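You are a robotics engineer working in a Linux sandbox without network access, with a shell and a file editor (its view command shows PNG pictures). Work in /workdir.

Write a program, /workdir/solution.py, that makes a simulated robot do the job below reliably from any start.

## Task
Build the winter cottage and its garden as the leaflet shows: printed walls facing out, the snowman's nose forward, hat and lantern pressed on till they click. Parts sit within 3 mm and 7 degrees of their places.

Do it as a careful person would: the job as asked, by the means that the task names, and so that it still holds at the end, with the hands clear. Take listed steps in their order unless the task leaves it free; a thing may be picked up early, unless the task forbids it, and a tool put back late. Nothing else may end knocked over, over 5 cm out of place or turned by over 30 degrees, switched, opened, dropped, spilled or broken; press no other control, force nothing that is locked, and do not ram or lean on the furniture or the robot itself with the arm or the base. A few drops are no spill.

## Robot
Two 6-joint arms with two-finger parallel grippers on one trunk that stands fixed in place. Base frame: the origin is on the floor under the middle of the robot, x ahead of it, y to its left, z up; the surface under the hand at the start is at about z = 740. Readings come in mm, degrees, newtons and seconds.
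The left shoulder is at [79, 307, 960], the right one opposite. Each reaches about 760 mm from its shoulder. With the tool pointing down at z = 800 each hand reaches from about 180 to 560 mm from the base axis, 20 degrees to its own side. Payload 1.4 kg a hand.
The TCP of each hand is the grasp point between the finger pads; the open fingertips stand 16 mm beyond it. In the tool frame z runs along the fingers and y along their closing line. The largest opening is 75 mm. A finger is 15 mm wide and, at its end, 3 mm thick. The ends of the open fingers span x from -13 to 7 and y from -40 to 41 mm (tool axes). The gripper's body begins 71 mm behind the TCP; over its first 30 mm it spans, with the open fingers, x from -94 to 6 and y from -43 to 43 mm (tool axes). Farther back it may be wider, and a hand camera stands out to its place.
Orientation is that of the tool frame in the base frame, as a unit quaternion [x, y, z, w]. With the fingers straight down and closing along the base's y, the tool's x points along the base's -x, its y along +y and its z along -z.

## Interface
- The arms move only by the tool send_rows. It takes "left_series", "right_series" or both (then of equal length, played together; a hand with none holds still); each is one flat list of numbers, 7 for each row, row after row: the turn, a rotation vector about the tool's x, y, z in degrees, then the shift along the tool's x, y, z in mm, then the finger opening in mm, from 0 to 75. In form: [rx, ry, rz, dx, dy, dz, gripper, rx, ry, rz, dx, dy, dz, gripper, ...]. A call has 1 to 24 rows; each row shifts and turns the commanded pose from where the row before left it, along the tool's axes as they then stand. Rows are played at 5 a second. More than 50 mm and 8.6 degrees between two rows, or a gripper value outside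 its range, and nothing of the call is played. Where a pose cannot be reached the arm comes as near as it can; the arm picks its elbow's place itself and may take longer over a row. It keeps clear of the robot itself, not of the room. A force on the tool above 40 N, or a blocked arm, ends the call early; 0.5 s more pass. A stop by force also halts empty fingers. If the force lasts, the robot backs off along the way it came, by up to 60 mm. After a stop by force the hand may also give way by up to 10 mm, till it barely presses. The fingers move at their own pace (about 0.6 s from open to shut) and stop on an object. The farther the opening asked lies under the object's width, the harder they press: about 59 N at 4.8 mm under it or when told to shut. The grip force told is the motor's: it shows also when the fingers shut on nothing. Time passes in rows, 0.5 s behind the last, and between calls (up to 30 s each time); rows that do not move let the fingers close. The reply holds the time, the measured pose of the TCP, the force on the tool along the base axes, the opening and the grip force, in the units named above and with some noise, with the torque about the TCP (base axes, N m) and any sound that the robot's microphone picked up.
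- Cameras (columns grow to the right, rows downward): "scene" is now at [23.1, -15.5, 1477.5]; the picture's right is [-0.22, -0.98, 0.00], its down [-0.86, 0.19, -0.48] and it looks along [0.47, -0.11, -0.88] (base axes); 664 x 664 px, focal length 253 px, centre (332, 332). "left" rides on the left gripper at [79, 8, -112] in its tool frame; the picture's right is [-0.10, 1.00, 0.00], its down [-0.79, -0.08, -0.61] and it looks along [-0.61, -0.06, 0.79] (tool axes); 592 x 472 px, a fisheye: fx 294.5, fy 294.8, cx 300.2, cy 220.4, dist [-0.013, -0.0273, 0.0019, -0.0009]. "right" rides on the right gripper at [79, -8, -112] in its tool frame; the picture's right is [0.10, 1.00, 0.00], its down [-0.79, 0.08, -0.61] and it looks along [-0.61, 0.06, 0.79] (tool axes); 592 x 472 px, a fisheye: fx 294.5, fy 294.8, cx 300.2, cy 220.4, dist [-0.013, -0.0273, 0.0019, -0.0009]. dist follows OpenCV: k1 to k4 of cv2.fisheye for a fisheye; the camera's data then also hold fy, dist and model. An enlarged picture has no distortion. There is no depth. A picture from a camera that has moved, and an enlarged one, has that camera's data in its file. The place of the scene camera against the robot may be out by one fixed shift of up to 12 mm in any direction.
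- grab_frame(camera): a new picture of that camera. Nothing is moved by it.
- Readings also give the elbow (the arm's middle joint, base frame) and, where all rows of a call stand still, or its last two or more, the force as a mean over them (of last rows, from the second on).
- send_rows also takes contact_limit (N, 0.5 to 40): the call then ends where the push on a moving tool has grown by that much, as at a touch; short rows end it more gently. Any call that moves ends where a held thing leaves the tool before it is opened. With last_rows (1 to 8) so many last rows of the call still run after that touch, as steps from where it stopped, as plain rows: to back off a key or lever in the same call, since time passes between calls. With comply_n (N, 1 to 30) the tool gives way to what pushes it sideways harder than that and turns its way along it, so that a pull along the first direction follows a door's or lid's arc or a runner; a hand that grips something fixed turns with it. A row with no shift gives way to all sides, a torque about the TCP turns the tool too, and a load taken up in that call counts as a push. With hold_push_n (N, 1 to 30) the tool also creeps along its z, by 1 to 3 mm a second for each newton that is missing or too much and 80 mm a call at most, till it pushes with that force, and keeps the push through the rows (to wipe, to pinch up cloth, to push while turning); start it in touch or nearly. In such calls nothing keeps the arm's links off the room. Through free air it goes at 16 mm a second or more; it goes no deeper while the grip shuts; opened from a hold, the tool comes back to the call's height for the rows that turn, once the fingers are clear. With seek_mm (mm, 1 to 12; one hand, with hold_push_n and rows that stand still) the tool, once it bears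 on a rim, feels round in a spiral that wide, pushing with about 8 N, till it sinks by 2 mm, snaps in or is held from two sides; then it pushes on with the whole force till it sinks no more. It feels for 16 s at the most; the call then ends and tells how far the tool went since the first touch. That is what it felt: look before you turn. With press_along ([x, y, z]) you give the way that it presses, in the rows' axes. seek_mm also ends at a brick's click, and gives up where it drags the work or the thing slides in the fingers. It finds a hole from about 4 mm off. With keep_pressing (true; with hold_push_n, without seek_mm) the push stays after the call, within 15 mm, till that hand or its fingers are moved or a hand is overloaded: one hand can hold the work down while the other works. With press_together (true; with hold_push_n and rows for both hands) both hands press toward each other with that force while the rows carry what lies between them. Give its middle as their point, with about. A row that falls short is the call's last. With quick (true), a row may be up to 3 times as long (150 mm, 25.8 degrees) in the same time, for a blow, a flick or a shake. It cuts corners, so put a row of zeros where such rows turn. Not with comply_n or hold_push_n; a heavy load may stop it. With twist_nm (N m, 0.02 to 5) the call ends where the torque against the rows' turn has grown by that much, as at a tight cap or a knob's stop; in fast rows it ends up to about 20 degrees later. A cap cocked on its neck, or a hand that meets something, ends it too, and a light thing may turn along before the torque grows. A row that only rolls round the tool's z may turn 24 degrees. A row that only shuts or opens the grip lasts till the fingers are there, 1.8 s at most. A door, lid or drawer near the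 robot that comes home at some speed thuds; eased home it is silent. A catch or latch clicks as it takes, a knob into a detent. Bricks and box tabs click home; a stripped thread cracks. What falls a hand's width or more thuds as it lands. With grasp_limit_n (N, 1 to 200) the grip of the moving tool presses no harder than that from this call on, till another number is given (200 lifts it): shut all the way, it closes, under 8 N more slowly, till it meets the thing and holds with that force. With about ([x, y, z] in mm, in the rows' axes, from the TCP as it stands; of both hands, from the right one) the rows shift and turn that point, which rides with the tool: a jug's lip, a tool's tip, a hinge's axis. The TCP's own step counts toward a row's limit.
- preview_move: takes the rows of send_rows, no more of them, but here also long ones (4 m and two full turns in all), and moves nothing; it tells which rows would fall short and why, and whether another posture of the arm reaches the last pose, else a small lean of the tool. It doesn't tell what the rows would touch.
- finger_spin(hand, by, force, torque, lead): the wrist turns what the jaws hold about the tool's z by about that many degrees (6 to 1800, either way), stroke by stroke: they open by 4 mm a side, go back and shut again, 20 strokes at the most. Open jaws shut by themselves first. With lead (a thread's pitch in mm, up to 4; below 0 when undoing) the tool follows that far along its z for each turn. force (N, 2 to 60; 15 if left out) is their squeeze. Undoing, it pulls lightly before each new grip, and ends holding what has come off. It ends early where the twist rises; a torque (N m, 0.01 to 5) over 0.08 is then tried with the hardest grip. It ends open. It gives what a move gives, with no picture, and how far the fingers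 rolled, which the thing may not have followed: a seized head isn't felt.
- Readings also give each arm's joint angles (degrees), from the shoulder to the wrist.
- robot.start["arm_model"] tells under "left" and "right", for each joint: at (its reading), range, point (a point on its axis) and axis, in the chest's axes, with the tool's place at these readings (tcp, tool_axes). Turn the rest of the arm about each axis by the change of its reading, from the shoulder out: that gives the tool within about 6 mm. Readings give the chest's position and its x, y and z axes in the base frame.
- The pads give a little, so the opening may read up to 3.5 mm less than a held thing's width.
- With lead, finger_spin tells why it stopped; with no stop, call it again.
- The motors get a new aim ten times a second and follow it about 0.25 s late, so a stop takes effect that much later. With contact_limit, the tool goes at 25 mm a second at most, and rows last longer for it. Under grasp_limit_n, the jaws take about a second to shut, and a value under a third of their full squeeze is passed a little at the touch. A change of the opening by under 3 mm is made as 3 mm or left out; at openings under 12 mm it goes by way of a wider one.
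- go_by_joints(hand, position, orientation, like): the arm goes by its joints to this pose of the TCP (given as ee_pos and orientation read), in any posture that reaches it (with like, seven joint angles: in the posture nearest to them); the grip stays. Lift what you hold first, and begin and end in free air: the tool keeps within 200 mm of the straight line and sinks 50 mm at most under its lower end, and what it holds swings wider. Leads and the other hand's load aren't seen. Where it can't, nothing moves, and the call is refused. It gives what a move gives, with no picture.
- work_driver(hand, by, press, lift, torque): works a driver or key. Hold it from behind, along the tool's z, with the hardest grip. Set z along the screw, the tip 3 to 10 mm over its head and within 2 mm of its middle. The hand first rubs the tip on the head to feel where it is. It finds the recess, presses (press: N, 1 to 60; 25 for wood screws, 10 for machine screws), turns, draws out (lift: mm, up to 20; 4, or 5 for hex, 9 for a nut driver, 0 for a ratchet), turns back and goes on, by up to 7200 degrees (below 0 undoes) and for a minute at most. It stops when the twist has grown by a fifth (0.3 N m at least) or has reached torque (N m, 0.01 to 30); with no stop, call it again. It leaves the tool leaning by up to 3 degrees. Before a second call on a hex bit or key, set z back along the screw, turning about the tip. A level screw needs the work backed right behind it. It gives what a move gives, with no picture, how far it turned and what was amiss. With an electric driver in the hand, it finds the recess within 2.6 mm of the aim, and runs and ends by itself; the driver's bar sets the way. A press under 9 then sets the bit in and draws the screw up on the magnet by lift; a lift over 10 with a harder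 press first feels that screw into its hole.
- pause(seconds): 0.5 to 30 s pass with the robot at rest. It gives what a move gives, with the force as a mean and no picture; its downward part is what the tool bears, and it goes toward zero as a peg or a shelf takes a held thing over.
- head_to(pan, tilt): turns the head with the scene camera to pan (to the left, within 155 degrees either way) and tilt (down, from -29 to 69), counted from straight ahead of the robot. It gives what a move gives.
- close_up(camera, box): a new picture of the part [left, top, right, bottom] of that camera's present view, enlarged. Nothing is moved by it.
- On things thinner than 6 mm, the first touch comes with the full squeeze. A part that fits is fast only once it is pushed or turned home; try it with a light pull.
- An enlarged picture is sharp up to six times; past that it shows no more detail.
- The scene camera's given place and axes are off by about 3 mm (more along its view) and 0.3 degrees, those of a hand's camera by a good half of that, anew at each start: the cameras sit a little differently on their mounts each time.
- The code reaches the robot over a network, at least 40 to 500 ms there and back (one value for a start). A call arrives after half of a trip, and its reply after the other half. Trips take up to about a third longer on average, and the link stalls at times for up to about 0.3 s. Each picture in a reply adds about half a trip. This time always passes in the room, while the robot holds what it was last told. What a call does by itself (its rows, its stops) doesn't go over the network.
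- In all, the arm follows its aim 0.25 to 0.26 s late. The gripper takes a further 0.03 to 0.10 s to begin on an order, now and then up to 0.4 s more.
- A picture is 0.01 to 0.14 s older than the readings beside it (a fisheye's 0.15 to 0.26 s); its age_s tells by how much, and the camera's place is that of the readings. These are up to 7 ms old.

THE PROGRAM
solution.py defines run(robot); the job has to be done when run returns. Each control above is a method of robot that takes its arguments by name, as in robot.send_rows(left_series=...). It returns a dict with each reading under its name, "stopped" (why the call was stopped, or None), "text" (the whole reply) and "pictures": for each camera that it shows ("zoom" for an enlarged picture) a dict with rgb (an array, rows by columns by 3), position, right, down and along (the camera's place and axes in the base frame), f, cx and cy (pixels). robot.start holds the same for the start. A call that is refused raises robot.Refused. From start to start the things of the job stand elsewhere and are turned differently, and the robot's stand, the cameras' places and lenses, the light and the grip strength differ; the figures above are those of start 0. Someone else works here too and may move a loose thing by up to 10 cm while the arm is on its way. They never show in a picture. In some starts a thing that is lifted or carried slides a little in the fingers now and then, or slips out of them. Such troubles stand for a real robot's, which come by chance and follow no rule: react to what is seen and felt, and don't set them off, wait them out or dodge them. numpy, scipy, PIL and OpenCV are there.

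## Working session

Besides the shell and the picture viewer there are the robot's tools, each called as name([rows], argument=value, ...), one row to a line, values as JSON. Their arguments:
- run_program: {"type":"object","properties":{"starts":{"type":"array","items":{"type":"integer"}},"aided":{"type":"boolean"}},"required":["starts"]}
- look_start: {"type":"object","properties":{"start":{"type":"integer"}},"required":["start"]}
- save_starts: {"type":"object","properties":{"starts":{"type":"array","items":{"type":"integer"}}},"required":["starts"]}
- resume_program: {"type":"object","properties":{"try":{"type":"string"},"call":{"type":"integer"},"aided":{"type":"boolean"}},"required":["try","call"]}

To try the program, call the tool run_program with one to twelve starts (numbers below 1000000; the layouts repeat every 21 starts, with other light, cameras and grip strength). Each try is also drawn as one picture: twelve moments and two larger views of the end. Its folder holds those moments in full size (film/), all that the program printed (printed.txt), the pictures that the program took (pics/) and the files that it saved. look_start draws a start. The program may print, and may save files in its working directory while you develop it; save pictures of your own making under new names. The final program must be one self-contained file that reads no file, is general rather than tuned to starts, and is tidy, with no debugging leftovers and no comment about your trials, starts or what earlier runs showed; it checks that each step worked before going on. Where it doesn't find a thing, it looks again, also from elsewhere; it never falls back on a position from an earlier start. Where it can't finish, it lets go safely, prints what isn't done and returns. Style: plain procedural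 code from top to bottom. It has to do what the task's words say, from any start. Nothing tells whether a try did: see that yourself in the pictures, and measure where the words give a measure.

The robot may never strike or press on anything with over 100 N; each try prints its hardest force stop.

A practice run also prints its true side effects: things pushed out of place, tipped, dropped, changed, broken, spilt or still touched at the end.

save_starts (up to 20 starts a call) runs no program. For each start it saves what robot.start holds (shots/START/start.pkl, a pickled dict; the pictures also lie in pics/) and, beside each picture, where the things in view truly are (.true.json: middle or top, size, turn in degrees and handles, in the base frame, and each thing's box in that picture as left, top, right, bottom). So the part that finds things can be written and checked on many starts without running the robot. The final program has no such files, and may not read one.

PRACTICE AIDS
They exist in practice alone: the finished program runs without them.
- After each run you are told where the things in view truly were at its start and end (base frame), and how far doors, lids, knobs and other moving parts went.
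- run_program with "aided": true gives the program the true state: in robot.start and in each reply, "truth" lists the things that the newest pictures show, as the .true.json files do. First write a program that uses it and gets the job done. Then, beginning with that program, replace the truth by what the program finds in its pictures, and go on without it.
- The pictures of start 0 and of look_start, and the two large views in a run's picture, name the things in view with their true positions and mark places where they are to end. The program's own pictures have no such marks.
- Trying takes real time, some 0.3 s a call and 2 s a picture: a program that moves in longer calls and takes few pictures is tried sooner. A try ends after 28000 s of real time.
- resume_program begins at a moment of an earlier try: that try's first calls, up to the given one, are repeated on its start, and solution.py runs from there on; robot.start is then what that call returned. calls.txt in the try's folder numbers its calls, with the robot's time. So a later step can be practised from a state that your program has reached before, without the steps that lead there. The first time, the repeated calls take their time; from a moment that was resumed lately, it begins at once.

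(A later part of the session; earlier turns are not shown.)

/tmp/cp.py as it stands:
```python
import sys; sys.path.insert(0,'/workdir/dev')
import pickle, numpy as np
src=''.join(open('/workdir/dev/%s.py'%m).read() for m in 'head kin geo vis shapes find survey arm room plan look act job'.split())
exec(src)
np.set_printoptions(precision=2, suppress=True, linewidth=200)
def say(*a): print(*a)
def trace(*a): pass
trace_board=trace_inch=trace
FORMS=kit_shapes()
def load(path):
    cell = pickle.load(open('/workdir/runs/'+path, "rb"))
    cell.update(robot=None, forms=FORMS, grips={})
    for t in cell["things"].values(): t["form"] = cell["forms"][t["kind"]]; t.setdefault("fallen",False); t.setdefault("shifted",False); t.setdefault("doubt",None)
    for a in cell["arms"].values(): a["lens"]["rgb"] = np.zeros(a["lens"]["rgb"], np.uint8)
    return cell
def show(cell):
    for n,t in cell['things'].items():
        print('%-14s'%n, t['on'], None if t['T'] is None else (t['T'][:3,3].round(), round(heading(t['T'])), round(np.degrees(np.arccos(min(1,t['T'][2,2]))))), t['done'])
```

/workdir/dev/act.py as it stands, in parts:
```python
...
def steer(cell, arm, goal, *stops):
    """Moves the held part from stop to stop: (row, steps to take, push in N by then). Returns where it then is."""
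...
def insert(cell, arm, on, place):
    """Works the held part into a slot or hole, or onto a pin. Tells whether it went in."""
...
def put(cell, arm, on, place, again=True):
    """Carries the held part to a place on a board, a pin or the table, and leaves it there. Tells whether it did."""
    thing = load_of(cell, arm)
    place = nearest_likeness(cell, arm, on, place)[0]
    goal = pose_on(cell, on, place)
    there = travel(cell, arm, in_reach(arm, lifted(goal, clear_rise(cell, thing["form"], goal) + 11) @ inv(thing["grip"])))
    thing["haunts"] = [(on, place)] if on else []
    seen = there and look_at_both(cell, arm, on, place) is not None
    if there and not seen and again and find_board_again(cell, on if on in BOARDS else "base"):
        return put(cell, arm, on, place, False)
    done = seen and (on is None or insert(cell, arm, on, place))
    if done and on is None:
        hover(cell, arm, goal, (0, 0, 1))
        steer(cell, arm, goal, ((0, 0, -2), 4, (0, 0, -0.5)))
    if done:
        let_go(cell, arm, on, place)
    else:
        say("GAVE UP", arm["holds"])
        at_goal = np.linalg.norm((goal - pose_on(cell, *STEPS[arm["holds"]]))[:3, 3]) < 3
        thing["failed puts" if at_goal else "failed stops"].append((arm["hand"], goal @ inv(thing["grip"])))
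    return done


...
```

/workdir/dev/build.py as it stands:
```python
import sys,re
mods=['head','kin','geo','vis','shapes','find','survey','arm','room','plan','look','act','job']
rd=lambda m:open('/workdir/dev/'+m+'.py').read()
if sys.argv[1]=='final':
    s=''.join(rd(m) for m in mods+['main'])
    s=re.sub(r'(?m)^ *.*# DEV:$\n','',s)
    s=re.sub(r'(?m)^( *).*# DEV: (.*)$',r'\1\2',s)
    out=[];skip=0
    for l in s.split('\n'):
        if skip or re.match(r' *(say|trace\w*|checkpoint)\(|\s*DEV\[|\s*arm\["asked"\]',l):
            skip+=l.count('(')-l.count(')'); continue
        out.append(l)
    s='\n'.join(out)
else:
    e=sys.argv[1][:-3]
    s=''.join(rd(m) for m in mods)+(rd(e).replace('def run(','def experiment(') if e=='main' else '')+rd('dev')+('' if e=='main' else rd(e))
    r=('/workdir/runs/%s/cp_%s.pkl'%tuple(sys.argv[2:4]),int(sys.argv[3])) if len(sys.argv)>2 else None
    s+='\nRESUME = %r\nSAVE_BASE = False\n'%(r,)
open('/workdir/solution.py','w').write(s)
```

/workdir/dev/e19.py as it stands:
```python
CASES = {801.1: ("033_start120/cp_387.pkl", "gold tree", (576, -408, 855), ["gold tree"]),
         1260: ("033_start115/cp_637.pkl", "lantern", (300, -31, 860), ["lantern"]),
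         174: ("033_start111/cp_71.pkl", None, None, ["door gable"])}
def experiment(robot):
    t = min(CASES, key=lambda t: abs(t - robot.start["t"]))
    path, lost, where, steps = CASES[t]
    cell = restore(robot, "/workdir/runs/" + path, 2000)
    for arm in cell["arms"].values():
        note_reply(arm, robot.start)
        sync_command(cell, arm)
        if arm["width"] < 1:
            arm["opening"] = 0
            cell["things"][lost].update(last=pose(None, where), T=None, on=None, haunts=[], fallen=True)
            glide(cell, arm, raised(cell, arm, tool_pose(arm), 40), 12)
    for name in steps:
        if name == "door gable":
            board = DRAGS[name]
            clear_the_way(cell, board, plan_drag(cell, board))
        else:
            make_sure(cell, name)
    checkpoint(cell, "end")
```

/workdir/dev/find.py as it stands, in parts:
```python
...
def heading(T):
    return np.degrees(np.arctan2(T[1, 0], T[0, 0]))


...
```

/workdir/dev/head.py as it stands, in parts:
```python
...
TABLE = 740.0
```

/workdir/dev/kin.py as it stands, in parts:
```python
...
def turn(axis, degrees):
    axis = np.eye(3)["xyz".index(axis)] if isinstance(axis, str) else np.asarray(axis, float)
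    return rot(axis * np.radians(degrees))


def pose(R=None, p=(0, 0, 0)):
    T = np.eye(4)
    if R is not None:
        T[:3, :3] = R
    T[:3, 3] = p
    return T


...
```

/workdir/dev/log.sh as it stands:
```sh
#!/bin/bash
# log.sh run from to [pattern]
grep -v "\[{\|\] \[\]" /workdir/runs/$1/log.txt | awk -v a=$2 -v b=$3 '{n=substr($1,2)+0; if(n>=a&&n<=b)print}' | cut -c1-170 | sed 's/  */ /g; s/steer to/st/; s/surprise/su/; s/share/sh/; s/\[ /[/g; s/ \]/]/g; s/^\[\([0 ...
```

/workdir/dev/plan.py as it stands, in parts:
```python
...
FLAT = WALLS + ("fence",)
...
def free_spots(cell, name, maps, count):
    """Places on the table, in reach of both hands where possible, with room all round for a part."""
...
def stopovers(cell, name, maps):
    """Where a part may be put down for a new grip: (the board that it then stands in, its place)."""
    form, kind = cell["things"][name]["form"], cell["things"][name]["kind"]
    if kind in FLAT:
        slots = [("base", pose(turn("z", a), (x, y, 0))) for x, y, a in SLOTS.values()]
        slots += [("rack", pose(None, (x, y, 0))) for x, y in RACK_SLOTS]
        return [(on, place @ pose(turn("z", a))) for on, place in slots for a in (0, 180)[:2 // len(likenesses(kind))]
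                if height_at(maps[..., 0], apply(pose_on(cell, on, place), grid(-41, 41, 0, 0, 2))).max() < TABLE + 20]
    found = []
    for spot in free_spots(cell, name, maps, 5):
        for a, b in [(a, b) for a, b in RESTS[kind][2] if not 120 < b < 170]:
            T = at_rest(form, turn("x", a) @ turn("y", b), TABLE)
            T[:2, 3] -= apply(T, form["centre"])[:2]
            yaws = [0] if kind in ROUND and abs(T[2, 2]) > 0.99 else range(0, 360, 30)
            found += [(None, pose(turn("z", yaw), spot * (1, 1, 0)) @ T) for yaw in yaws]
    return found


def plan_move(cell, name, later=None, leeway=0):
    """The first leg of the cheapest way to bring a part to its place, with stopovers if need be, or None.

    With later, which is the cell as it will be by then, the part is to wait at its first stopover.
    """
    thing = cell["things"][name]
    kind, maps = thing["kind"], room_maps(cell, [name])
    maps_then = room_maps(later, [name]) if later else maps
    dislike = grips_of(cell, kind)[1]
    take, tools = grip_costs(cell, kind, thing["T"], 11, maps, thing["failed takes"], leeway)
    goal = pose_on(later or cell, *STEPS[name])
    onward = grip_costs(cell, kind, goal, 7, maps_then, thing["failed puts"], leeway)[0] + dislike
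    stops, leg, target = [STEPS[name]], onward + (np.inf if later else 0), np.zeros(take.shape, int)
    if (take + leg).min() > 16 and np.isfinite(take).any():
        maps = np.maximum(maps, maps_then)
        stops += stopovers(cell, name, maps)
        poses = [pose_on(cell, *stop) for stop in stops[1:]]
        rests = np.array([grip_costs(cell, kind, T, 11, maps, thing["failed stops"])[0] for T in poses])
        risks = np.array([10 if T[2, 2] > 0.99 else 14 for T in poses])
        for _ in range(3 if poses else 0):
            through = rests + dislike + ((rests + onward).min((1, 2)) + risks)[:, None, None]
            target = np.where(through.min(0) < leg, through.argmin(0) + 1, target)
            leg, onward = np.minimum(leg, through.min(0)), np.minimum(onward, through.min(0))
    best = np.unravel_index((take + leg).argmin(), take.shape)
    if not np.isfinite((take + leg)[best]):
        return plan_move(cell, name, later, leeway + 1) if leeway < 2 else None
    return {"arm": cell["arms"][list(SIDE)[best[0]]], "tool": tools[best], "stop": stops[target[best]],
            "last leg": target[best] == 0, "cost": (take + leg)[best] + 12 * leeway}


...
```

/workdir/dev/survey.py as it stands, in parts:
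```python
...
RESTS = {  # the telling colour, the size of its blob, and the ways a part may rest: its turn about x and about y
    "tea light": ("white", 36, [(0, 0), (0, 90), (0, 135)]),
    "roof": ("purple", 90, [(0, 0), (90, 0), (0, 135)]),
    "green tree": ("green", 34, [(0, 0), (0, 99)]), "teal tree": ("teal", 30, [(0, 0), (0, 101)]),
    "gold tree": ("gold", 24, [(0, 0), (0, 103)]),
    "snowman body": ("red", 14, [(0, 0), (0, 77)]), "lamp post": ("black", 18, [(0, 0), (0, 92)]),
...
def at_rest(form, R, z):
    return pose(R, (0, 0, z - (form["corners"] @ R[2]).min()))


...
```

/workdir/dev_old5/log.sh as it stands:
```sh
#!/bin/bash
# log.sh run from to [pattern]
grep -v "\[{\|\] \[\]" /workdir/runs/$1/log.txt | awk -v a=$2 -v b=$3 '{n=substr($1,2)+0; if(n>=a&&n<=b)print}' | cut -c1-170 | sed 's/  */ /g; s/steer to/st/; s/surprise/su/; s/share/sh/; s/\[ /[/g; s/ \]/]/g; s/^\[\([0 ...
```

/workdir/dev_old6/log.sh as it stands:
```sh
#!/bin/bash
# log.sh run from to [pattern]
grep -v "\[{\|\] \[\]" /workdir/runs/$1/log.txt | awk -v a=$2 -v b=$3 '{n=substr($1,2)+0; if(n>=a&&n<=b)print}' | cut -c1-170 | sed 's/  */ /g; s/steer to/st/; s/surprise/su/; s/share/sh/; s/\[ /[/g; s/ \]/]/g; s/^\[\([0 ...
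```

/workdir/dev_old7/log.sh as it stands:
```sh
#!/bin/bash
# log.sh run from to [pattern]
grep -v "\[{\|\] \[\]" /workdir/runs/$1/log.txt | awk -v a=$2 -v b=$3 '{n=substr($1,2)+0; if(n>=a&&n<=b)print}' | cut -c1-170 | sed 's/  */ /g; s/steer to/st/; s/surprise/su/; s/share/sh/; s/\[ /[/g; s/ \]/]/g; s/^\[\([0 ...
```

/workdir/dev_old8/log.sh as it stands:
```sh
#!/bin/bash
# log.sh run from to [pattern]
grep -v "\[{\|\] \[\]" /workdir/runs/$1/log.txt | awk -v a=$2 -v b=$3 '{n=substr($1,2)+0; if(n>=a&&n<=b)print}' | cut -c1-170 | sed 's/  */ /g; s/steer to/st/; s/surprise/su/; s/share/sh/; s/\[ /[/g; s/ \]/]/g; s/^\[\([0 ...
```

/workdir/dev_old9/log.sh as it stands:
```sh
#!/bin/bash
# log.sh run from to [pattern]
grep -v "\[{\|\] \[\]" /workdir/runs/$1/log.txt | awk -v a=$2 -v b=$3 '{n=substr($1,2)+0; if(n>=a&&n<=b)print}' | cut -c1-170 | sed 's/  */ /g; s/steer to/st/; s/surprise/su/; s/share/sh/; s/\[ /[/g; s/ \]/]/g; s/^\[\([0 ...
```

```bash
cd /workdir/dev; python3 - <<'EOF'
import sys
sys.path.insert(0,'/workdir/dev'); from ed import Ed
e=Ed('plan.py')
e.rep('''    found = []
    for spot in free_spots(cell, name, maps, 5):
        for a, b in [(a, b) for a, b in RESTS[kind][2] if not 120 < b < 170]:
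''','''    rests, found = [(a, b) for a, b in RESTS[kind][2] if not 120 < b < 170], []
    if "tree" in kind and cell["things"][name]["T"][2, 2] < 0.9:
        rests += [(0, 4), (0, 8)]  # let go that little aslant, a tree rights itself
    for spot in free_spots(cell, name, maps, 5):
        for a, b in rests:
''')
e.rep("abs(T[2, 2]) > 0.99 else range(0, 360, 30)","abs(T[2, 2]) > 0.999 else range(0, 360, 30)")
e.rep("risks = np.array([10 if T[2, 2] > 0.99 else 14 for T in poses])","risks = np.array([10 + min(30 * np.hypot(*T[2, :2]), 4) if T[2, 2] > 0 else 14 for T in poses])")
e=Ed('act.py')
e.rep('''        steer(cell, arm, goal, ((0, 0, -2), 4, (0, 0, -0.5)))
''','''        steer(cell, arm, goal, ((0, 0, -2), 4, (0, 0, -0.5)))
        place = pose(turn("z", heading(place)), (place[0, 3], place[1, 3], TABLE)) if place[2, 2] > 0.98 else place
''')
EOF
python3 build.py e19.py; cd ..; cat > /tmp/t5.py <<'EOF'
exec(open('/tmp/cp.py').read())
import time
cell=load('035_start120/cp_2038.pkl')
th=cell['things']['gold tree']; 
for k in RESTS: 
    if k not in FLAT: print(k, at_rest(FORMS[k],np.eye(3),0)[2,3],end='; ')
t=time.time(); m=plan_move(cell,'gold tree'); print(time.time()-t, m and (m['cost'],m['stop'],m['last leg']))
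EOF
python3 /tmp/t5.py; dev/log.sh 033_start115 465 524 | grep -v "inch \|fit base\|fit rack\|fit holder\|ASTRAY" | cut -c1-140
```

```text
tea light 0.0; roof 0.0; green tree 0.0; teal tree 0.0; gold tree 0.0; snowman body 0.0; lamp post 0.0; lantern 0.0; snowman head 0.0; hat 0.0; gate post 0.0; 25.34489369392395 (np.float64(43.578939499275144), (None, array([[  0.11,   0.87,  -0.49, 354.86],
       [  0.19,  -0.5 ,  -0.84, 135.74],
       [ -0.97,   0.  ,  -0.22, 756.77],
       [  0.  ,   0.  ,   0.  ,   1.  ]])), np.False_)
465 CHECKPOINT lamp post cpu 82 MB 228
465 plan lamp post right goal 6.3 [-11. 26. 126. 39. 81. 38.]
469 fit lamp post sh 0.50 n 158 col 0.60 su 0.9 d [-0.4 0.5 0.] [-0.3 -0. 0.]
469 fit lamp post sh 0.51 n 158 col 0.59 su 1.4 d [2.5 -2.5 0.1] [-0.3 -0. 0.]
473 gripped lamp post 6.3 37.0
474 MISSED lamp post
475 plan lamp post right goal 8.4 [29. 12. 151. 16. 110. -91.]
480 fit lamp post sh 0.62 n 55 col 0.45 su 0.3 d [-0.2 -0.6 -0.] [-0.1 -0. -0.]
480 fit lamp post sh 0.56 n 55 col 0.45 su 1.6 d [2.2 -4.3 -0.] [-0. -0.1 0.]
484 gripped lamp post 6.6 42.6
489 fit held lamp post sh 0.70 n 58 col 0.00 su 1.3 d [0.2 0.1 -0.3] [1.4 1.2 -0.]
496 dip to [0. 0. 10. 0. 0.] off [0.8 -0.9 11.7]
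497 st [0.8 -0.9 4.] off [-0.3 -1.1 10.6] [-3.7, -6.7, 6.8] 6.6
497 touch 1.0 trim [-0.4 0. 0.7]
498 st [-0.2 -1.1 16.] off [-1.2 -0.7 14.2] [-0.9, -0.4, -3.8] 6.6
501 fit held lamp post sh 0.70 n 59 col 0.00 su 1.6 d [0.5 -0.3 -0.4] [0.9 1.6 -0.1]
504 dip to [0. 2. 10.9 0. 5.] off [0.4 0.3 10.9]
504 touch -0.0 trim [-0.4 0. 0.7]
505 st [0. 0. 4.] off [0.9 -0.6 10.] [2.1, 2.9, 6.6] 6.6
506 st [0.9 -0.6 16.] off [-0.6 0.2 15.6] [-0.7, -1.2, -2.7] 6.6
509 fit held lamp post sh 0.63 n 59 col 0.00 su 1.5 d [0.7 -0.3 -0.3] [0.9 1.4 0.1]
512 dip to [0. -2. 10.9 0. -5.] off [-0.5 -0. 11.1]
512 touch 0.2 trim [-0.5 0. 0.8]
513 st [0. 0. 4.] off [-1.5 -0.9 9.8] [-3.2, -7.4, 7.8] 6.6
514 st [-1.5 -0.9 16.] off [-2.6 -1.2 15.2] [0.4, -0.6, -4.8] 6.6
517 fit held lamp post sh 0.69 n 59 col 0.00 su 1.6 d [0.6 -0.4 -0.3] [0.9 1.4 0.]
517 fit held lamp post sh 0.64 n 69 col 0.00 su 1.2 d [1.9 -2.3 -0.8] [5.9 5.1 0.1]
524 dip to [0. 0. 10. 0. 0.] off [0.1 -0.4 10.4]
```

resume_program(try="033_start120", call=398)

```text
start 120: the program ran to its end; ended at 1011 s after 84 calls; force stops 0; side effects: none; picture: runs/036_start120/film.png
truly, at the start (base frame, mm): snowy garden base middle [489.0, -45.0, 749.0], turned -92.0 degrees; door gable middle [511.0, 255.0, 800.0], turned -88.0 degrees; window gable middle [551.0, 256.0, 800.0], turned -88.0 degrees; side wall middle [431.0, 253.0, 780.0], turned -88.0 degrees; side wall middle [471.0, 254.0, 780.0], turned -88.0 degrees; picket fence middle [434.0, 149.0, 767.0], turned -88.0 degrees; picket fence middle [474.0, 150.0, 767.0], turned -88.0 degrees; picket fence middle [514.0, 151.0, 767.0], turned -88.0 degrees; picket fence middle [554.0, 152.0, 767.0], turned -88.0 degrees; cottage roof middle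 [332.0, 194.0, 778.0], turned -66.0 degrees; battery tea light middle [296.0, -11.0, 758.0], turned 107.0 degrees; green paper tree middle [346.0, -323.0, 788.0], turned 42.0 degrees; teal paper tree middle [360.0, -245.0, 779.0], turned -71.0 degrees; gold paper tree middle [563.0, -472.0, 770.0], turned 128.0 degrees; snowman body middle [675.0, -349.0, 772.0], turned 51.0 degrees; snowman head middle [267.0, 49.0, 749.0], turned 136.0 degrees
truly, at the end (base frame, mm): snowy garden base middle [489.0, -45.0, 749.0], turned -92.0 degrees; door gable middle [487.0, -46.0, 802.0], turned -92.0 degrees; window gable middle [559.0, -48.0, 802.0], turned 88.0 degrees; side wall middle [522.0, -85.0, 782.0], turned -2.0 degrees; side wall middle [525.0, -8.0, 782.0], turned 178.0 degrees; picket fence middle [434.0, 148.0, 767.0], turned -88.0 degrees; picket fence middle [474.0, 150.0, 767.0], turned -88.0 degrees; picket fence middle [514.0, 151.0, 767.0], turned -88.0 degrees; picket fence middle [554.0, 152.0, 767.0], turned -88.0 degrees; cottage roof middle [522.0, -47.0, 845.0], turned -92.0 degrees; green paper tree middle [548.0, 46.0, 796.0], turned 50.0 degrees; teal paper tree middle [541.0, -142.0, 787.0], turned -72.0 degrees; gold paper tree middle [475.0, 33.0, 778.0], turned 4.0 degrees; snowman body middle [675.0, -349.0, 772.0], turned 51.0 degrees; snowman head middle [267.0, 49.0, 749.0], turned 136.0 degrees; lamp post middle [288.0, -72.0, 775.0], turned -106.0 degrees
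```

```bash
cd /workdir; dev/log.sh 036_start120 2000 2300 | grep -v "fit base\|fit rack\|fit holder\|ASTRAY\|inch" | cut -c1-150
```

```text
2013 search gold tree None 0.56 [651.69 -414.77 764.1] None
2017 fit gold tree sh 0.39 n 195 col 0.39 su 1.0 d [-0.4 -2.1 -2.5] [1.8 3.4 0.2]
2017 fit gold tree sh 0.41 n 198 col 0.39 su 2.5 d [1.1 -2.9 -2.3] [9.3 7.3 10.6]
2017 other gold tree 0.49 against 0.24 [42. 12. 124.]
2020 fit gold tree sh 0.50 n 185 col 0.71 su 1.3 d [-3.2 -1. 3.9] [-0.1 -0.9 -2.6]
2020 fit gold tree sh 0.51 n 183 col 0.67 su 1.7 d [0.3 -3. 6.1] [1.3 1. -0.9]
2020 other gold tree 0.60 against 0.50 [6. 5. 2.]
2020 fit gold tree sh 0.50 n 184 col 0.69 su 0.1 d [-0.1 -0.1 0.3] [0. 0. 0.2]
2020 fit gold tree sh 0.55 n 184 col 0.70 su 0.7 d [-0.6 -0.5 -0.2] [0.5 0.6 1.6]
2020 plan gold tree right None 44.2 [-6. 70. 54. 16. 117. 29.]
2024 fit gold tree sh 0.64 n 115 col 0.58 su 1.3 d [-0.8 0.5 -0.6] [-0.8 -0.8 -0.2]
2024 fit gold tree sh 0.64 n 115 col 0.58 su 1.3 d [-0.8 0.5 -0.6] [-0.8 -0.8 -0.2]
2024 fit gold tree sh 0.65 n 116 col 0.57 su 0.9 d [-1.2 1.7 0.4] [-0.1 -0.2 -1.1]
2026 gripped gold tree 22.1 19.1
2034 fit held gold tree sh 0.75 n 66 col 0.00 su 1.1 d [-0.4 -0.5 -0.7] [0.8 -0.5 0.]
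2036 st [0 0 -2] off [-0.4 1.4 -1.7] [-1.2, -2.2, 3.6] 22.1
2039 plan gold tree right None 22.2 [55. 43. 119. -35. 86. -3.]
2042 fit gold tree sh 0.62 n 101 col 0.55 su 0.8 d [1. 0.9 0.2] [0.1 -0. 0.7]
2042 fit gold tree sh 0.62 n 101 col 0.55 su 0.9 d [0.2 1.5 0.2] [0.1 -0. 0.7]
2046 gripped gold tree 22.1 19.5
2051 fit held gold tree sh 0.62 n 51 col 0.00 su 0.7 d [-0.1 0.3 0.2] [-0.9 0.3 -0.1]
2053 st [0 0 -2] off [1.8 3.2 4.] [-0.9, 0.1, 5.6] 22.1
2056 plan gold tree left goal 2.4 [64. 58. 69. 23. 92. 3.]
2061 fit gold tree sh 0.64 n 141 col 0.62 su 1.0 d [0.1 0.7 0.4] [0. 0.2 0.]
2061 fit gold tree sh 0.64 n 141 col 0.62 su 1.7 d [3.9 -0.1 0.4] [0. 0.2 0.]
2064 gripped gold tree 22.1 19.8
2069 fit held gold tree sh 0.51 n 134 col 0.00 su 1.0 d [0.3 0.2 0.2] [-0.2 1.1 -0.]
2069 fit held gold tree sh 0.61 n 134 col 0.00 su 1.6 d [1.5 -4.3 -2.8] [0.4 2.6 0.]
2076 dip to [0. 0. 10. 0. 0.] off [-0.8 -1.4 5.1]
2077 st [-0.8 -1.4 4.] off [-1.6 0.1 4.3] [4.0, -2.6, -0.1] 21.8
2078 st [-0.8 0.1 -2.] off [-1.1 -1.3 -2.] [-2.6, 0.7, 6.9] 21.8
2078 IN gold tree attempt 0 high -2.0
2083 fit gold tree sh 0.63 n 108 col 0.76 su 1.2 d [-0.6 -0.1 0.5] [-0.2 -0.2 -0.]
2083 check gold tree shift 0.8 angle 0.3 True
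2083 RESULT gold tree True
2084 CHECKPOINT end cpu 60 MB 218
```

```bash
cd /workdir/dev; ls -la; cat build.py; cat lint.py; cat main.py; cat e19.py
```

```text
total 396
drwxr-xr-x  2 agent agent  4096 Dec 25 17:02 .
drwxr-xr-x 16 agent agent  4096 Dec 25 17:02 ..
-rw-r--r--  1 agent agent 21315 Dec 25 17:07 act.py
-rw-r--r--  1 agent agent 15280 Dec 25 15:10 arm.py
-rw-r--r--  1 agent agent  2308 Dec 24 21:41 base_exp.py
-rw-r--r--  1 agent agent   920 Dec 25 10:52 build.py
-rw-r--r--  1 agent agent 82066 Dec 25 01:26 cells.pkl
-rw-r--r--  1 agent agent  6408 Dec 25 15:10 dev.py
-rw-r--r--  1 agent agent  1393 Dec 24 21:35 e1.py
-rw-r--r--  1 agent agent  6940 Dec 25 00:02 e10.py
-rw-r--r--  1 agent agent  1194 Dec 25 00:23 e11.py
-rw-r--r--  1 agent agent  1010 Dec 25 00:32 e12.py
-rw-r--r--  1 agent agent  1047 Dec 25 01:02 e13.py
-rw-r--r--  1 agent agent   920 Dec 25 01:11 e14.py
-rw-r--r--  1 agent agent   856 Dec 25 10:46 e15.py
-rw-r--r--  1 agent agent   750 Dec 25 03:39 e16.py
-rw-r--r--  1 agent agent   337 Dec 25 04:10 e17.py
-rw-r--r--  1 agent agent  1005 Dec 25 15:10 e18.py
-rw-r--r--  1 agent agent   997 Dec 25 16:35 e19.py
-rw-r--r--  1 agent agent   712 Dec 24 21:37 e2.py
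-rw-r--r--  1 agent agent  1118 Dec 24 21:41 e3.py
-rw-r--r--  1 agent agent  2031 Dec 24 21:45 e4.py
-rw-r--r--  1 agent agent  1923 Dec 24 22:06 e5.py
-rw-r--r--  1 agent agent  2066 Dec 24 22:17 e6.py
-rw-r--r--  1 agent agent  1652 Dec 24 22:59 e7.py
-rw-r--r--  1 agent agent   823 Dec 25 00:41 e8.py
-rw-r--r--  1 agent agent  2705 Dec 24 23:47 e9.py
-rw-r--r--  1 agent agent   344 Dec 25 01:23 ed.py
-rw-r--r--  1 agent agent  6634 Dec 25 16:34 find.py
-rw-r--r--  1 agent agent  8992 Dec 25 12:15 geo.py
-rw-r--r--  1 agent agent   208 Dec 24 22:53 head.py
-rw-r--r--  1 agent agent  8101 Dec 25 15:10 job.py
-rw-r--r--  1 agent agent  4370 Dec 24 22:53 kin.py
-rw-r--r--  1 agent agent  2620 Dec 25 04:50 lib.py
-rw-r--r--  1 agent agent  1083 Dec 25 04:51 lint.py
-rwxr-xr-x  1 agent agent   319 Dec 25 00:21 log.sh
-rw-r--r--  1 agent agent 20404 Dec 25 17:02 look.py
-rw-r--r--  1 agent agent  1593 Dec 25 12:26 main.py
-rw-r--r--  1 agent agent   694 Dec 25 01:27 map.py
-rw-r--r--  1 agent agent   866 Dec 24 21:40 ortho.py
-rw-r--r--  1 agent agent  1470 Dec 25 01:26 pl.py
-rw-r--r--  1 agent agent  1519 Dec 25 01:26 pl2.py
-rw-r--r--  1 agent agent 12374 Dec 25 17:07 plan.py
-rw-r--r--  1 agent agent  8110 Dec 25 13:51 room.py
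-rw-r--r--  1 agent agent 10180 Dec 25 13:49 shapes.py
-rw-r--r--  1 agent agent   751 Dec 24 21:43 sheet.py
-rw-r--r--  1 agent agent  1576 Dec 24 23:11 starts.pkl
-rwxr-xr-x  1 agent agent  1236 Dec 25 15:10 sum.sh
-rw-r--r--  1 agent agent 10896 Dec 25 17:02 survey.py
-rw-r--r--  1 agent agent 10120 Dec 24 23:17 vis.py
import sys,re
mods=['head','kin','geo','vis','shapes','find','survey','arm','room','plan','look','act','job']
rd=lambda m:open('/workdir/dev/'+m+'.py').read()
if sys.argv[1]=='final':
    s=''.join(rd(m) for m in mods+['main'])
    s=re.sub(r'(?m)^ *.*# DEV:$\n','',s)
    s=re.sub(r'(?m)^( *).*# DEV: (.*)$',r'\1\2',s)
    out=[];skip=0
    for l in s.split('\n'):
        if skip or re.match(r' *(say|trace\w*|checkpoint)\(|\s*DEV\[|\s*arm\["asked"\]',l):
            skip+=l.count('(')-l.count(')'); continue
        out.append(l)
    s='\n'.join(out)
else:
    e=sys.argv[1][:-3]
    s=''.join(rd(m) for m in mods)+(rd(e).replace('def run(','def experiment(') if e=='main' else '')+rd('dev')+('' if e=='main' else rd(e))
    r=('/workdir/runs/%s/cp_%s.pkl'%tuple(sys.argv[2:4]),int(sys.argv[3])) if len(sys.argv)>2 else None
    s+='\nRESUME = %r\nSAVE_BASE = False\n'%(r,)
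open('/workdir/solution.py','w').write(s)
import ast,sys,builtins,symtable
src=open(sys.argv[1] if len(sys.argv)>1 else '/workdir/solution.py').read()
top=symtable.symtable(src,'s','exec'); G={s.get_name() for s in top.get_symbols() if s.is_assigned() or s.is_imported() or s.is_namespace()}
used=set()
def walk(t):
    for s in t.get_symbols():
        if s.is_referenced() and (s.is_global() or t is top):
            used.add(s.get_name())
            if s.get_name() not in G and not hasattr(builtins,s.get_name()): print('UNDEFINED',s.get_name(),'in',t.get_name())
    for c in t.get_children(): walk(c)
walk(top); print('unused globals',sorted(G-used))
tree=ast.parse(src); sig={f.name:f.args for f in tree.body if isinstance(f,ast.FunctionDef)}
for c in ast.walk(tree):
    if isinstance(c,ast.Call) and isinstance(c.func,ast.Name) and c.func.id in sig and not any(isinstance(a,ast.Starred) for a in c.args):
        a=sig[c.func.id]; n=len(c.args)+sum(k.arg in [x.arg for x in a.args] for k in c.keywords)
        if n<len(a.args)-len(a.defaults) or (n>len(a.args) and not a.vararg): print('ARGS',c.func.id,c.lineno)


def do_step(cell, name):
    """Does one step of the leaflet. The gables may lean till the roof is due."""
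    if name == "tea light":
        clear_the_way(cell)
    if name in DRAGS:
        draw_near(cell, DRAGS[name])
    for gable in GABLES * (name == "roof"):
        make_sure(cell, gable)
    make_sure(cell, name, 4.5 if name in GABLES else 2.1)


def guarded(cell, work, name):
    """Does a piece of the job. If it is broken off, the hands put down what they hold."""
    try:
        work(cell, name)
    except (cell["robot"].Refused, ValueError) as trouble:
        say("CRASH", __import__("traceback").format_exc()[-500:])
        print("broken off at the %s: %s" % (name, trouble))
        for arm in cell["arms"].values():
            sync_command(cell, arm)
            if arm["holds"]:
                handling(set_aside, cell, arm)


def run(robot):
    cell = restore(robot, *RESUME) if RESUME else prepare(robot)  # DEV: cell = prepare(robot)
    if cell is None:
        print("not done: anything, as the base, the rack and the holder weren't all found")
        return
    for name in STEPS:
        if cell["things"][name]["done"]: continue  # DEV:
        checkpoint(cell, name)
        guarded(cell, do_step, name)
    checkpoint(cell, "review")
    for name in STEPS:
        if name not in NEEDS["roof"]:
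            guarded(cell, make_sure, name)
    park(cell)
    checkpoint(cell, "end")
    missing = [name for name in STEPS if not cell["things"][name]["done"]]
    print("not done: " + ", ".join(missing) if missing else "every part was seen in its place")
CASES = {801.1: ("033_start120/cp_387.pkl", "gold tree", (576, -408, 855), ["gold tree"]),
         1260: ("033_start115/cp_637.pkl", "lantern", (300, -31, 860), ["lantern"]),
         174: ("033_start111/cp_71.pkl", None, None, ["door gable"])}
def experiment(robot):
    t = min(CASES, key=lambda t: abs(t - robot.start["t"]))
    path, lost, where, steps = CASES[t]
    cell = restore(robot, "/workdir/runs/" + path, 2000)
    for arm in cell["arms"].values():
        note_reply(arm, robot.start)
        sync_command(cell, arm)
        if arm["width"] < 1:
            arm["opening"] = 0
            cell["things"][lost].update(last=pose(None, where), T=None, on=None, haunts=[], fallen=True)
            glide(cell, arm, raised(cell, arm, tool_pose(arm), 40), 12)
    for name in steps:
        if name == "door gable":
            board = DRAGS[name]
            clear_the_way(cell, board, plan_drag(cell, board))
        else:
            make_sure(cell, name)
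    checkpoint(cell, "end")
```

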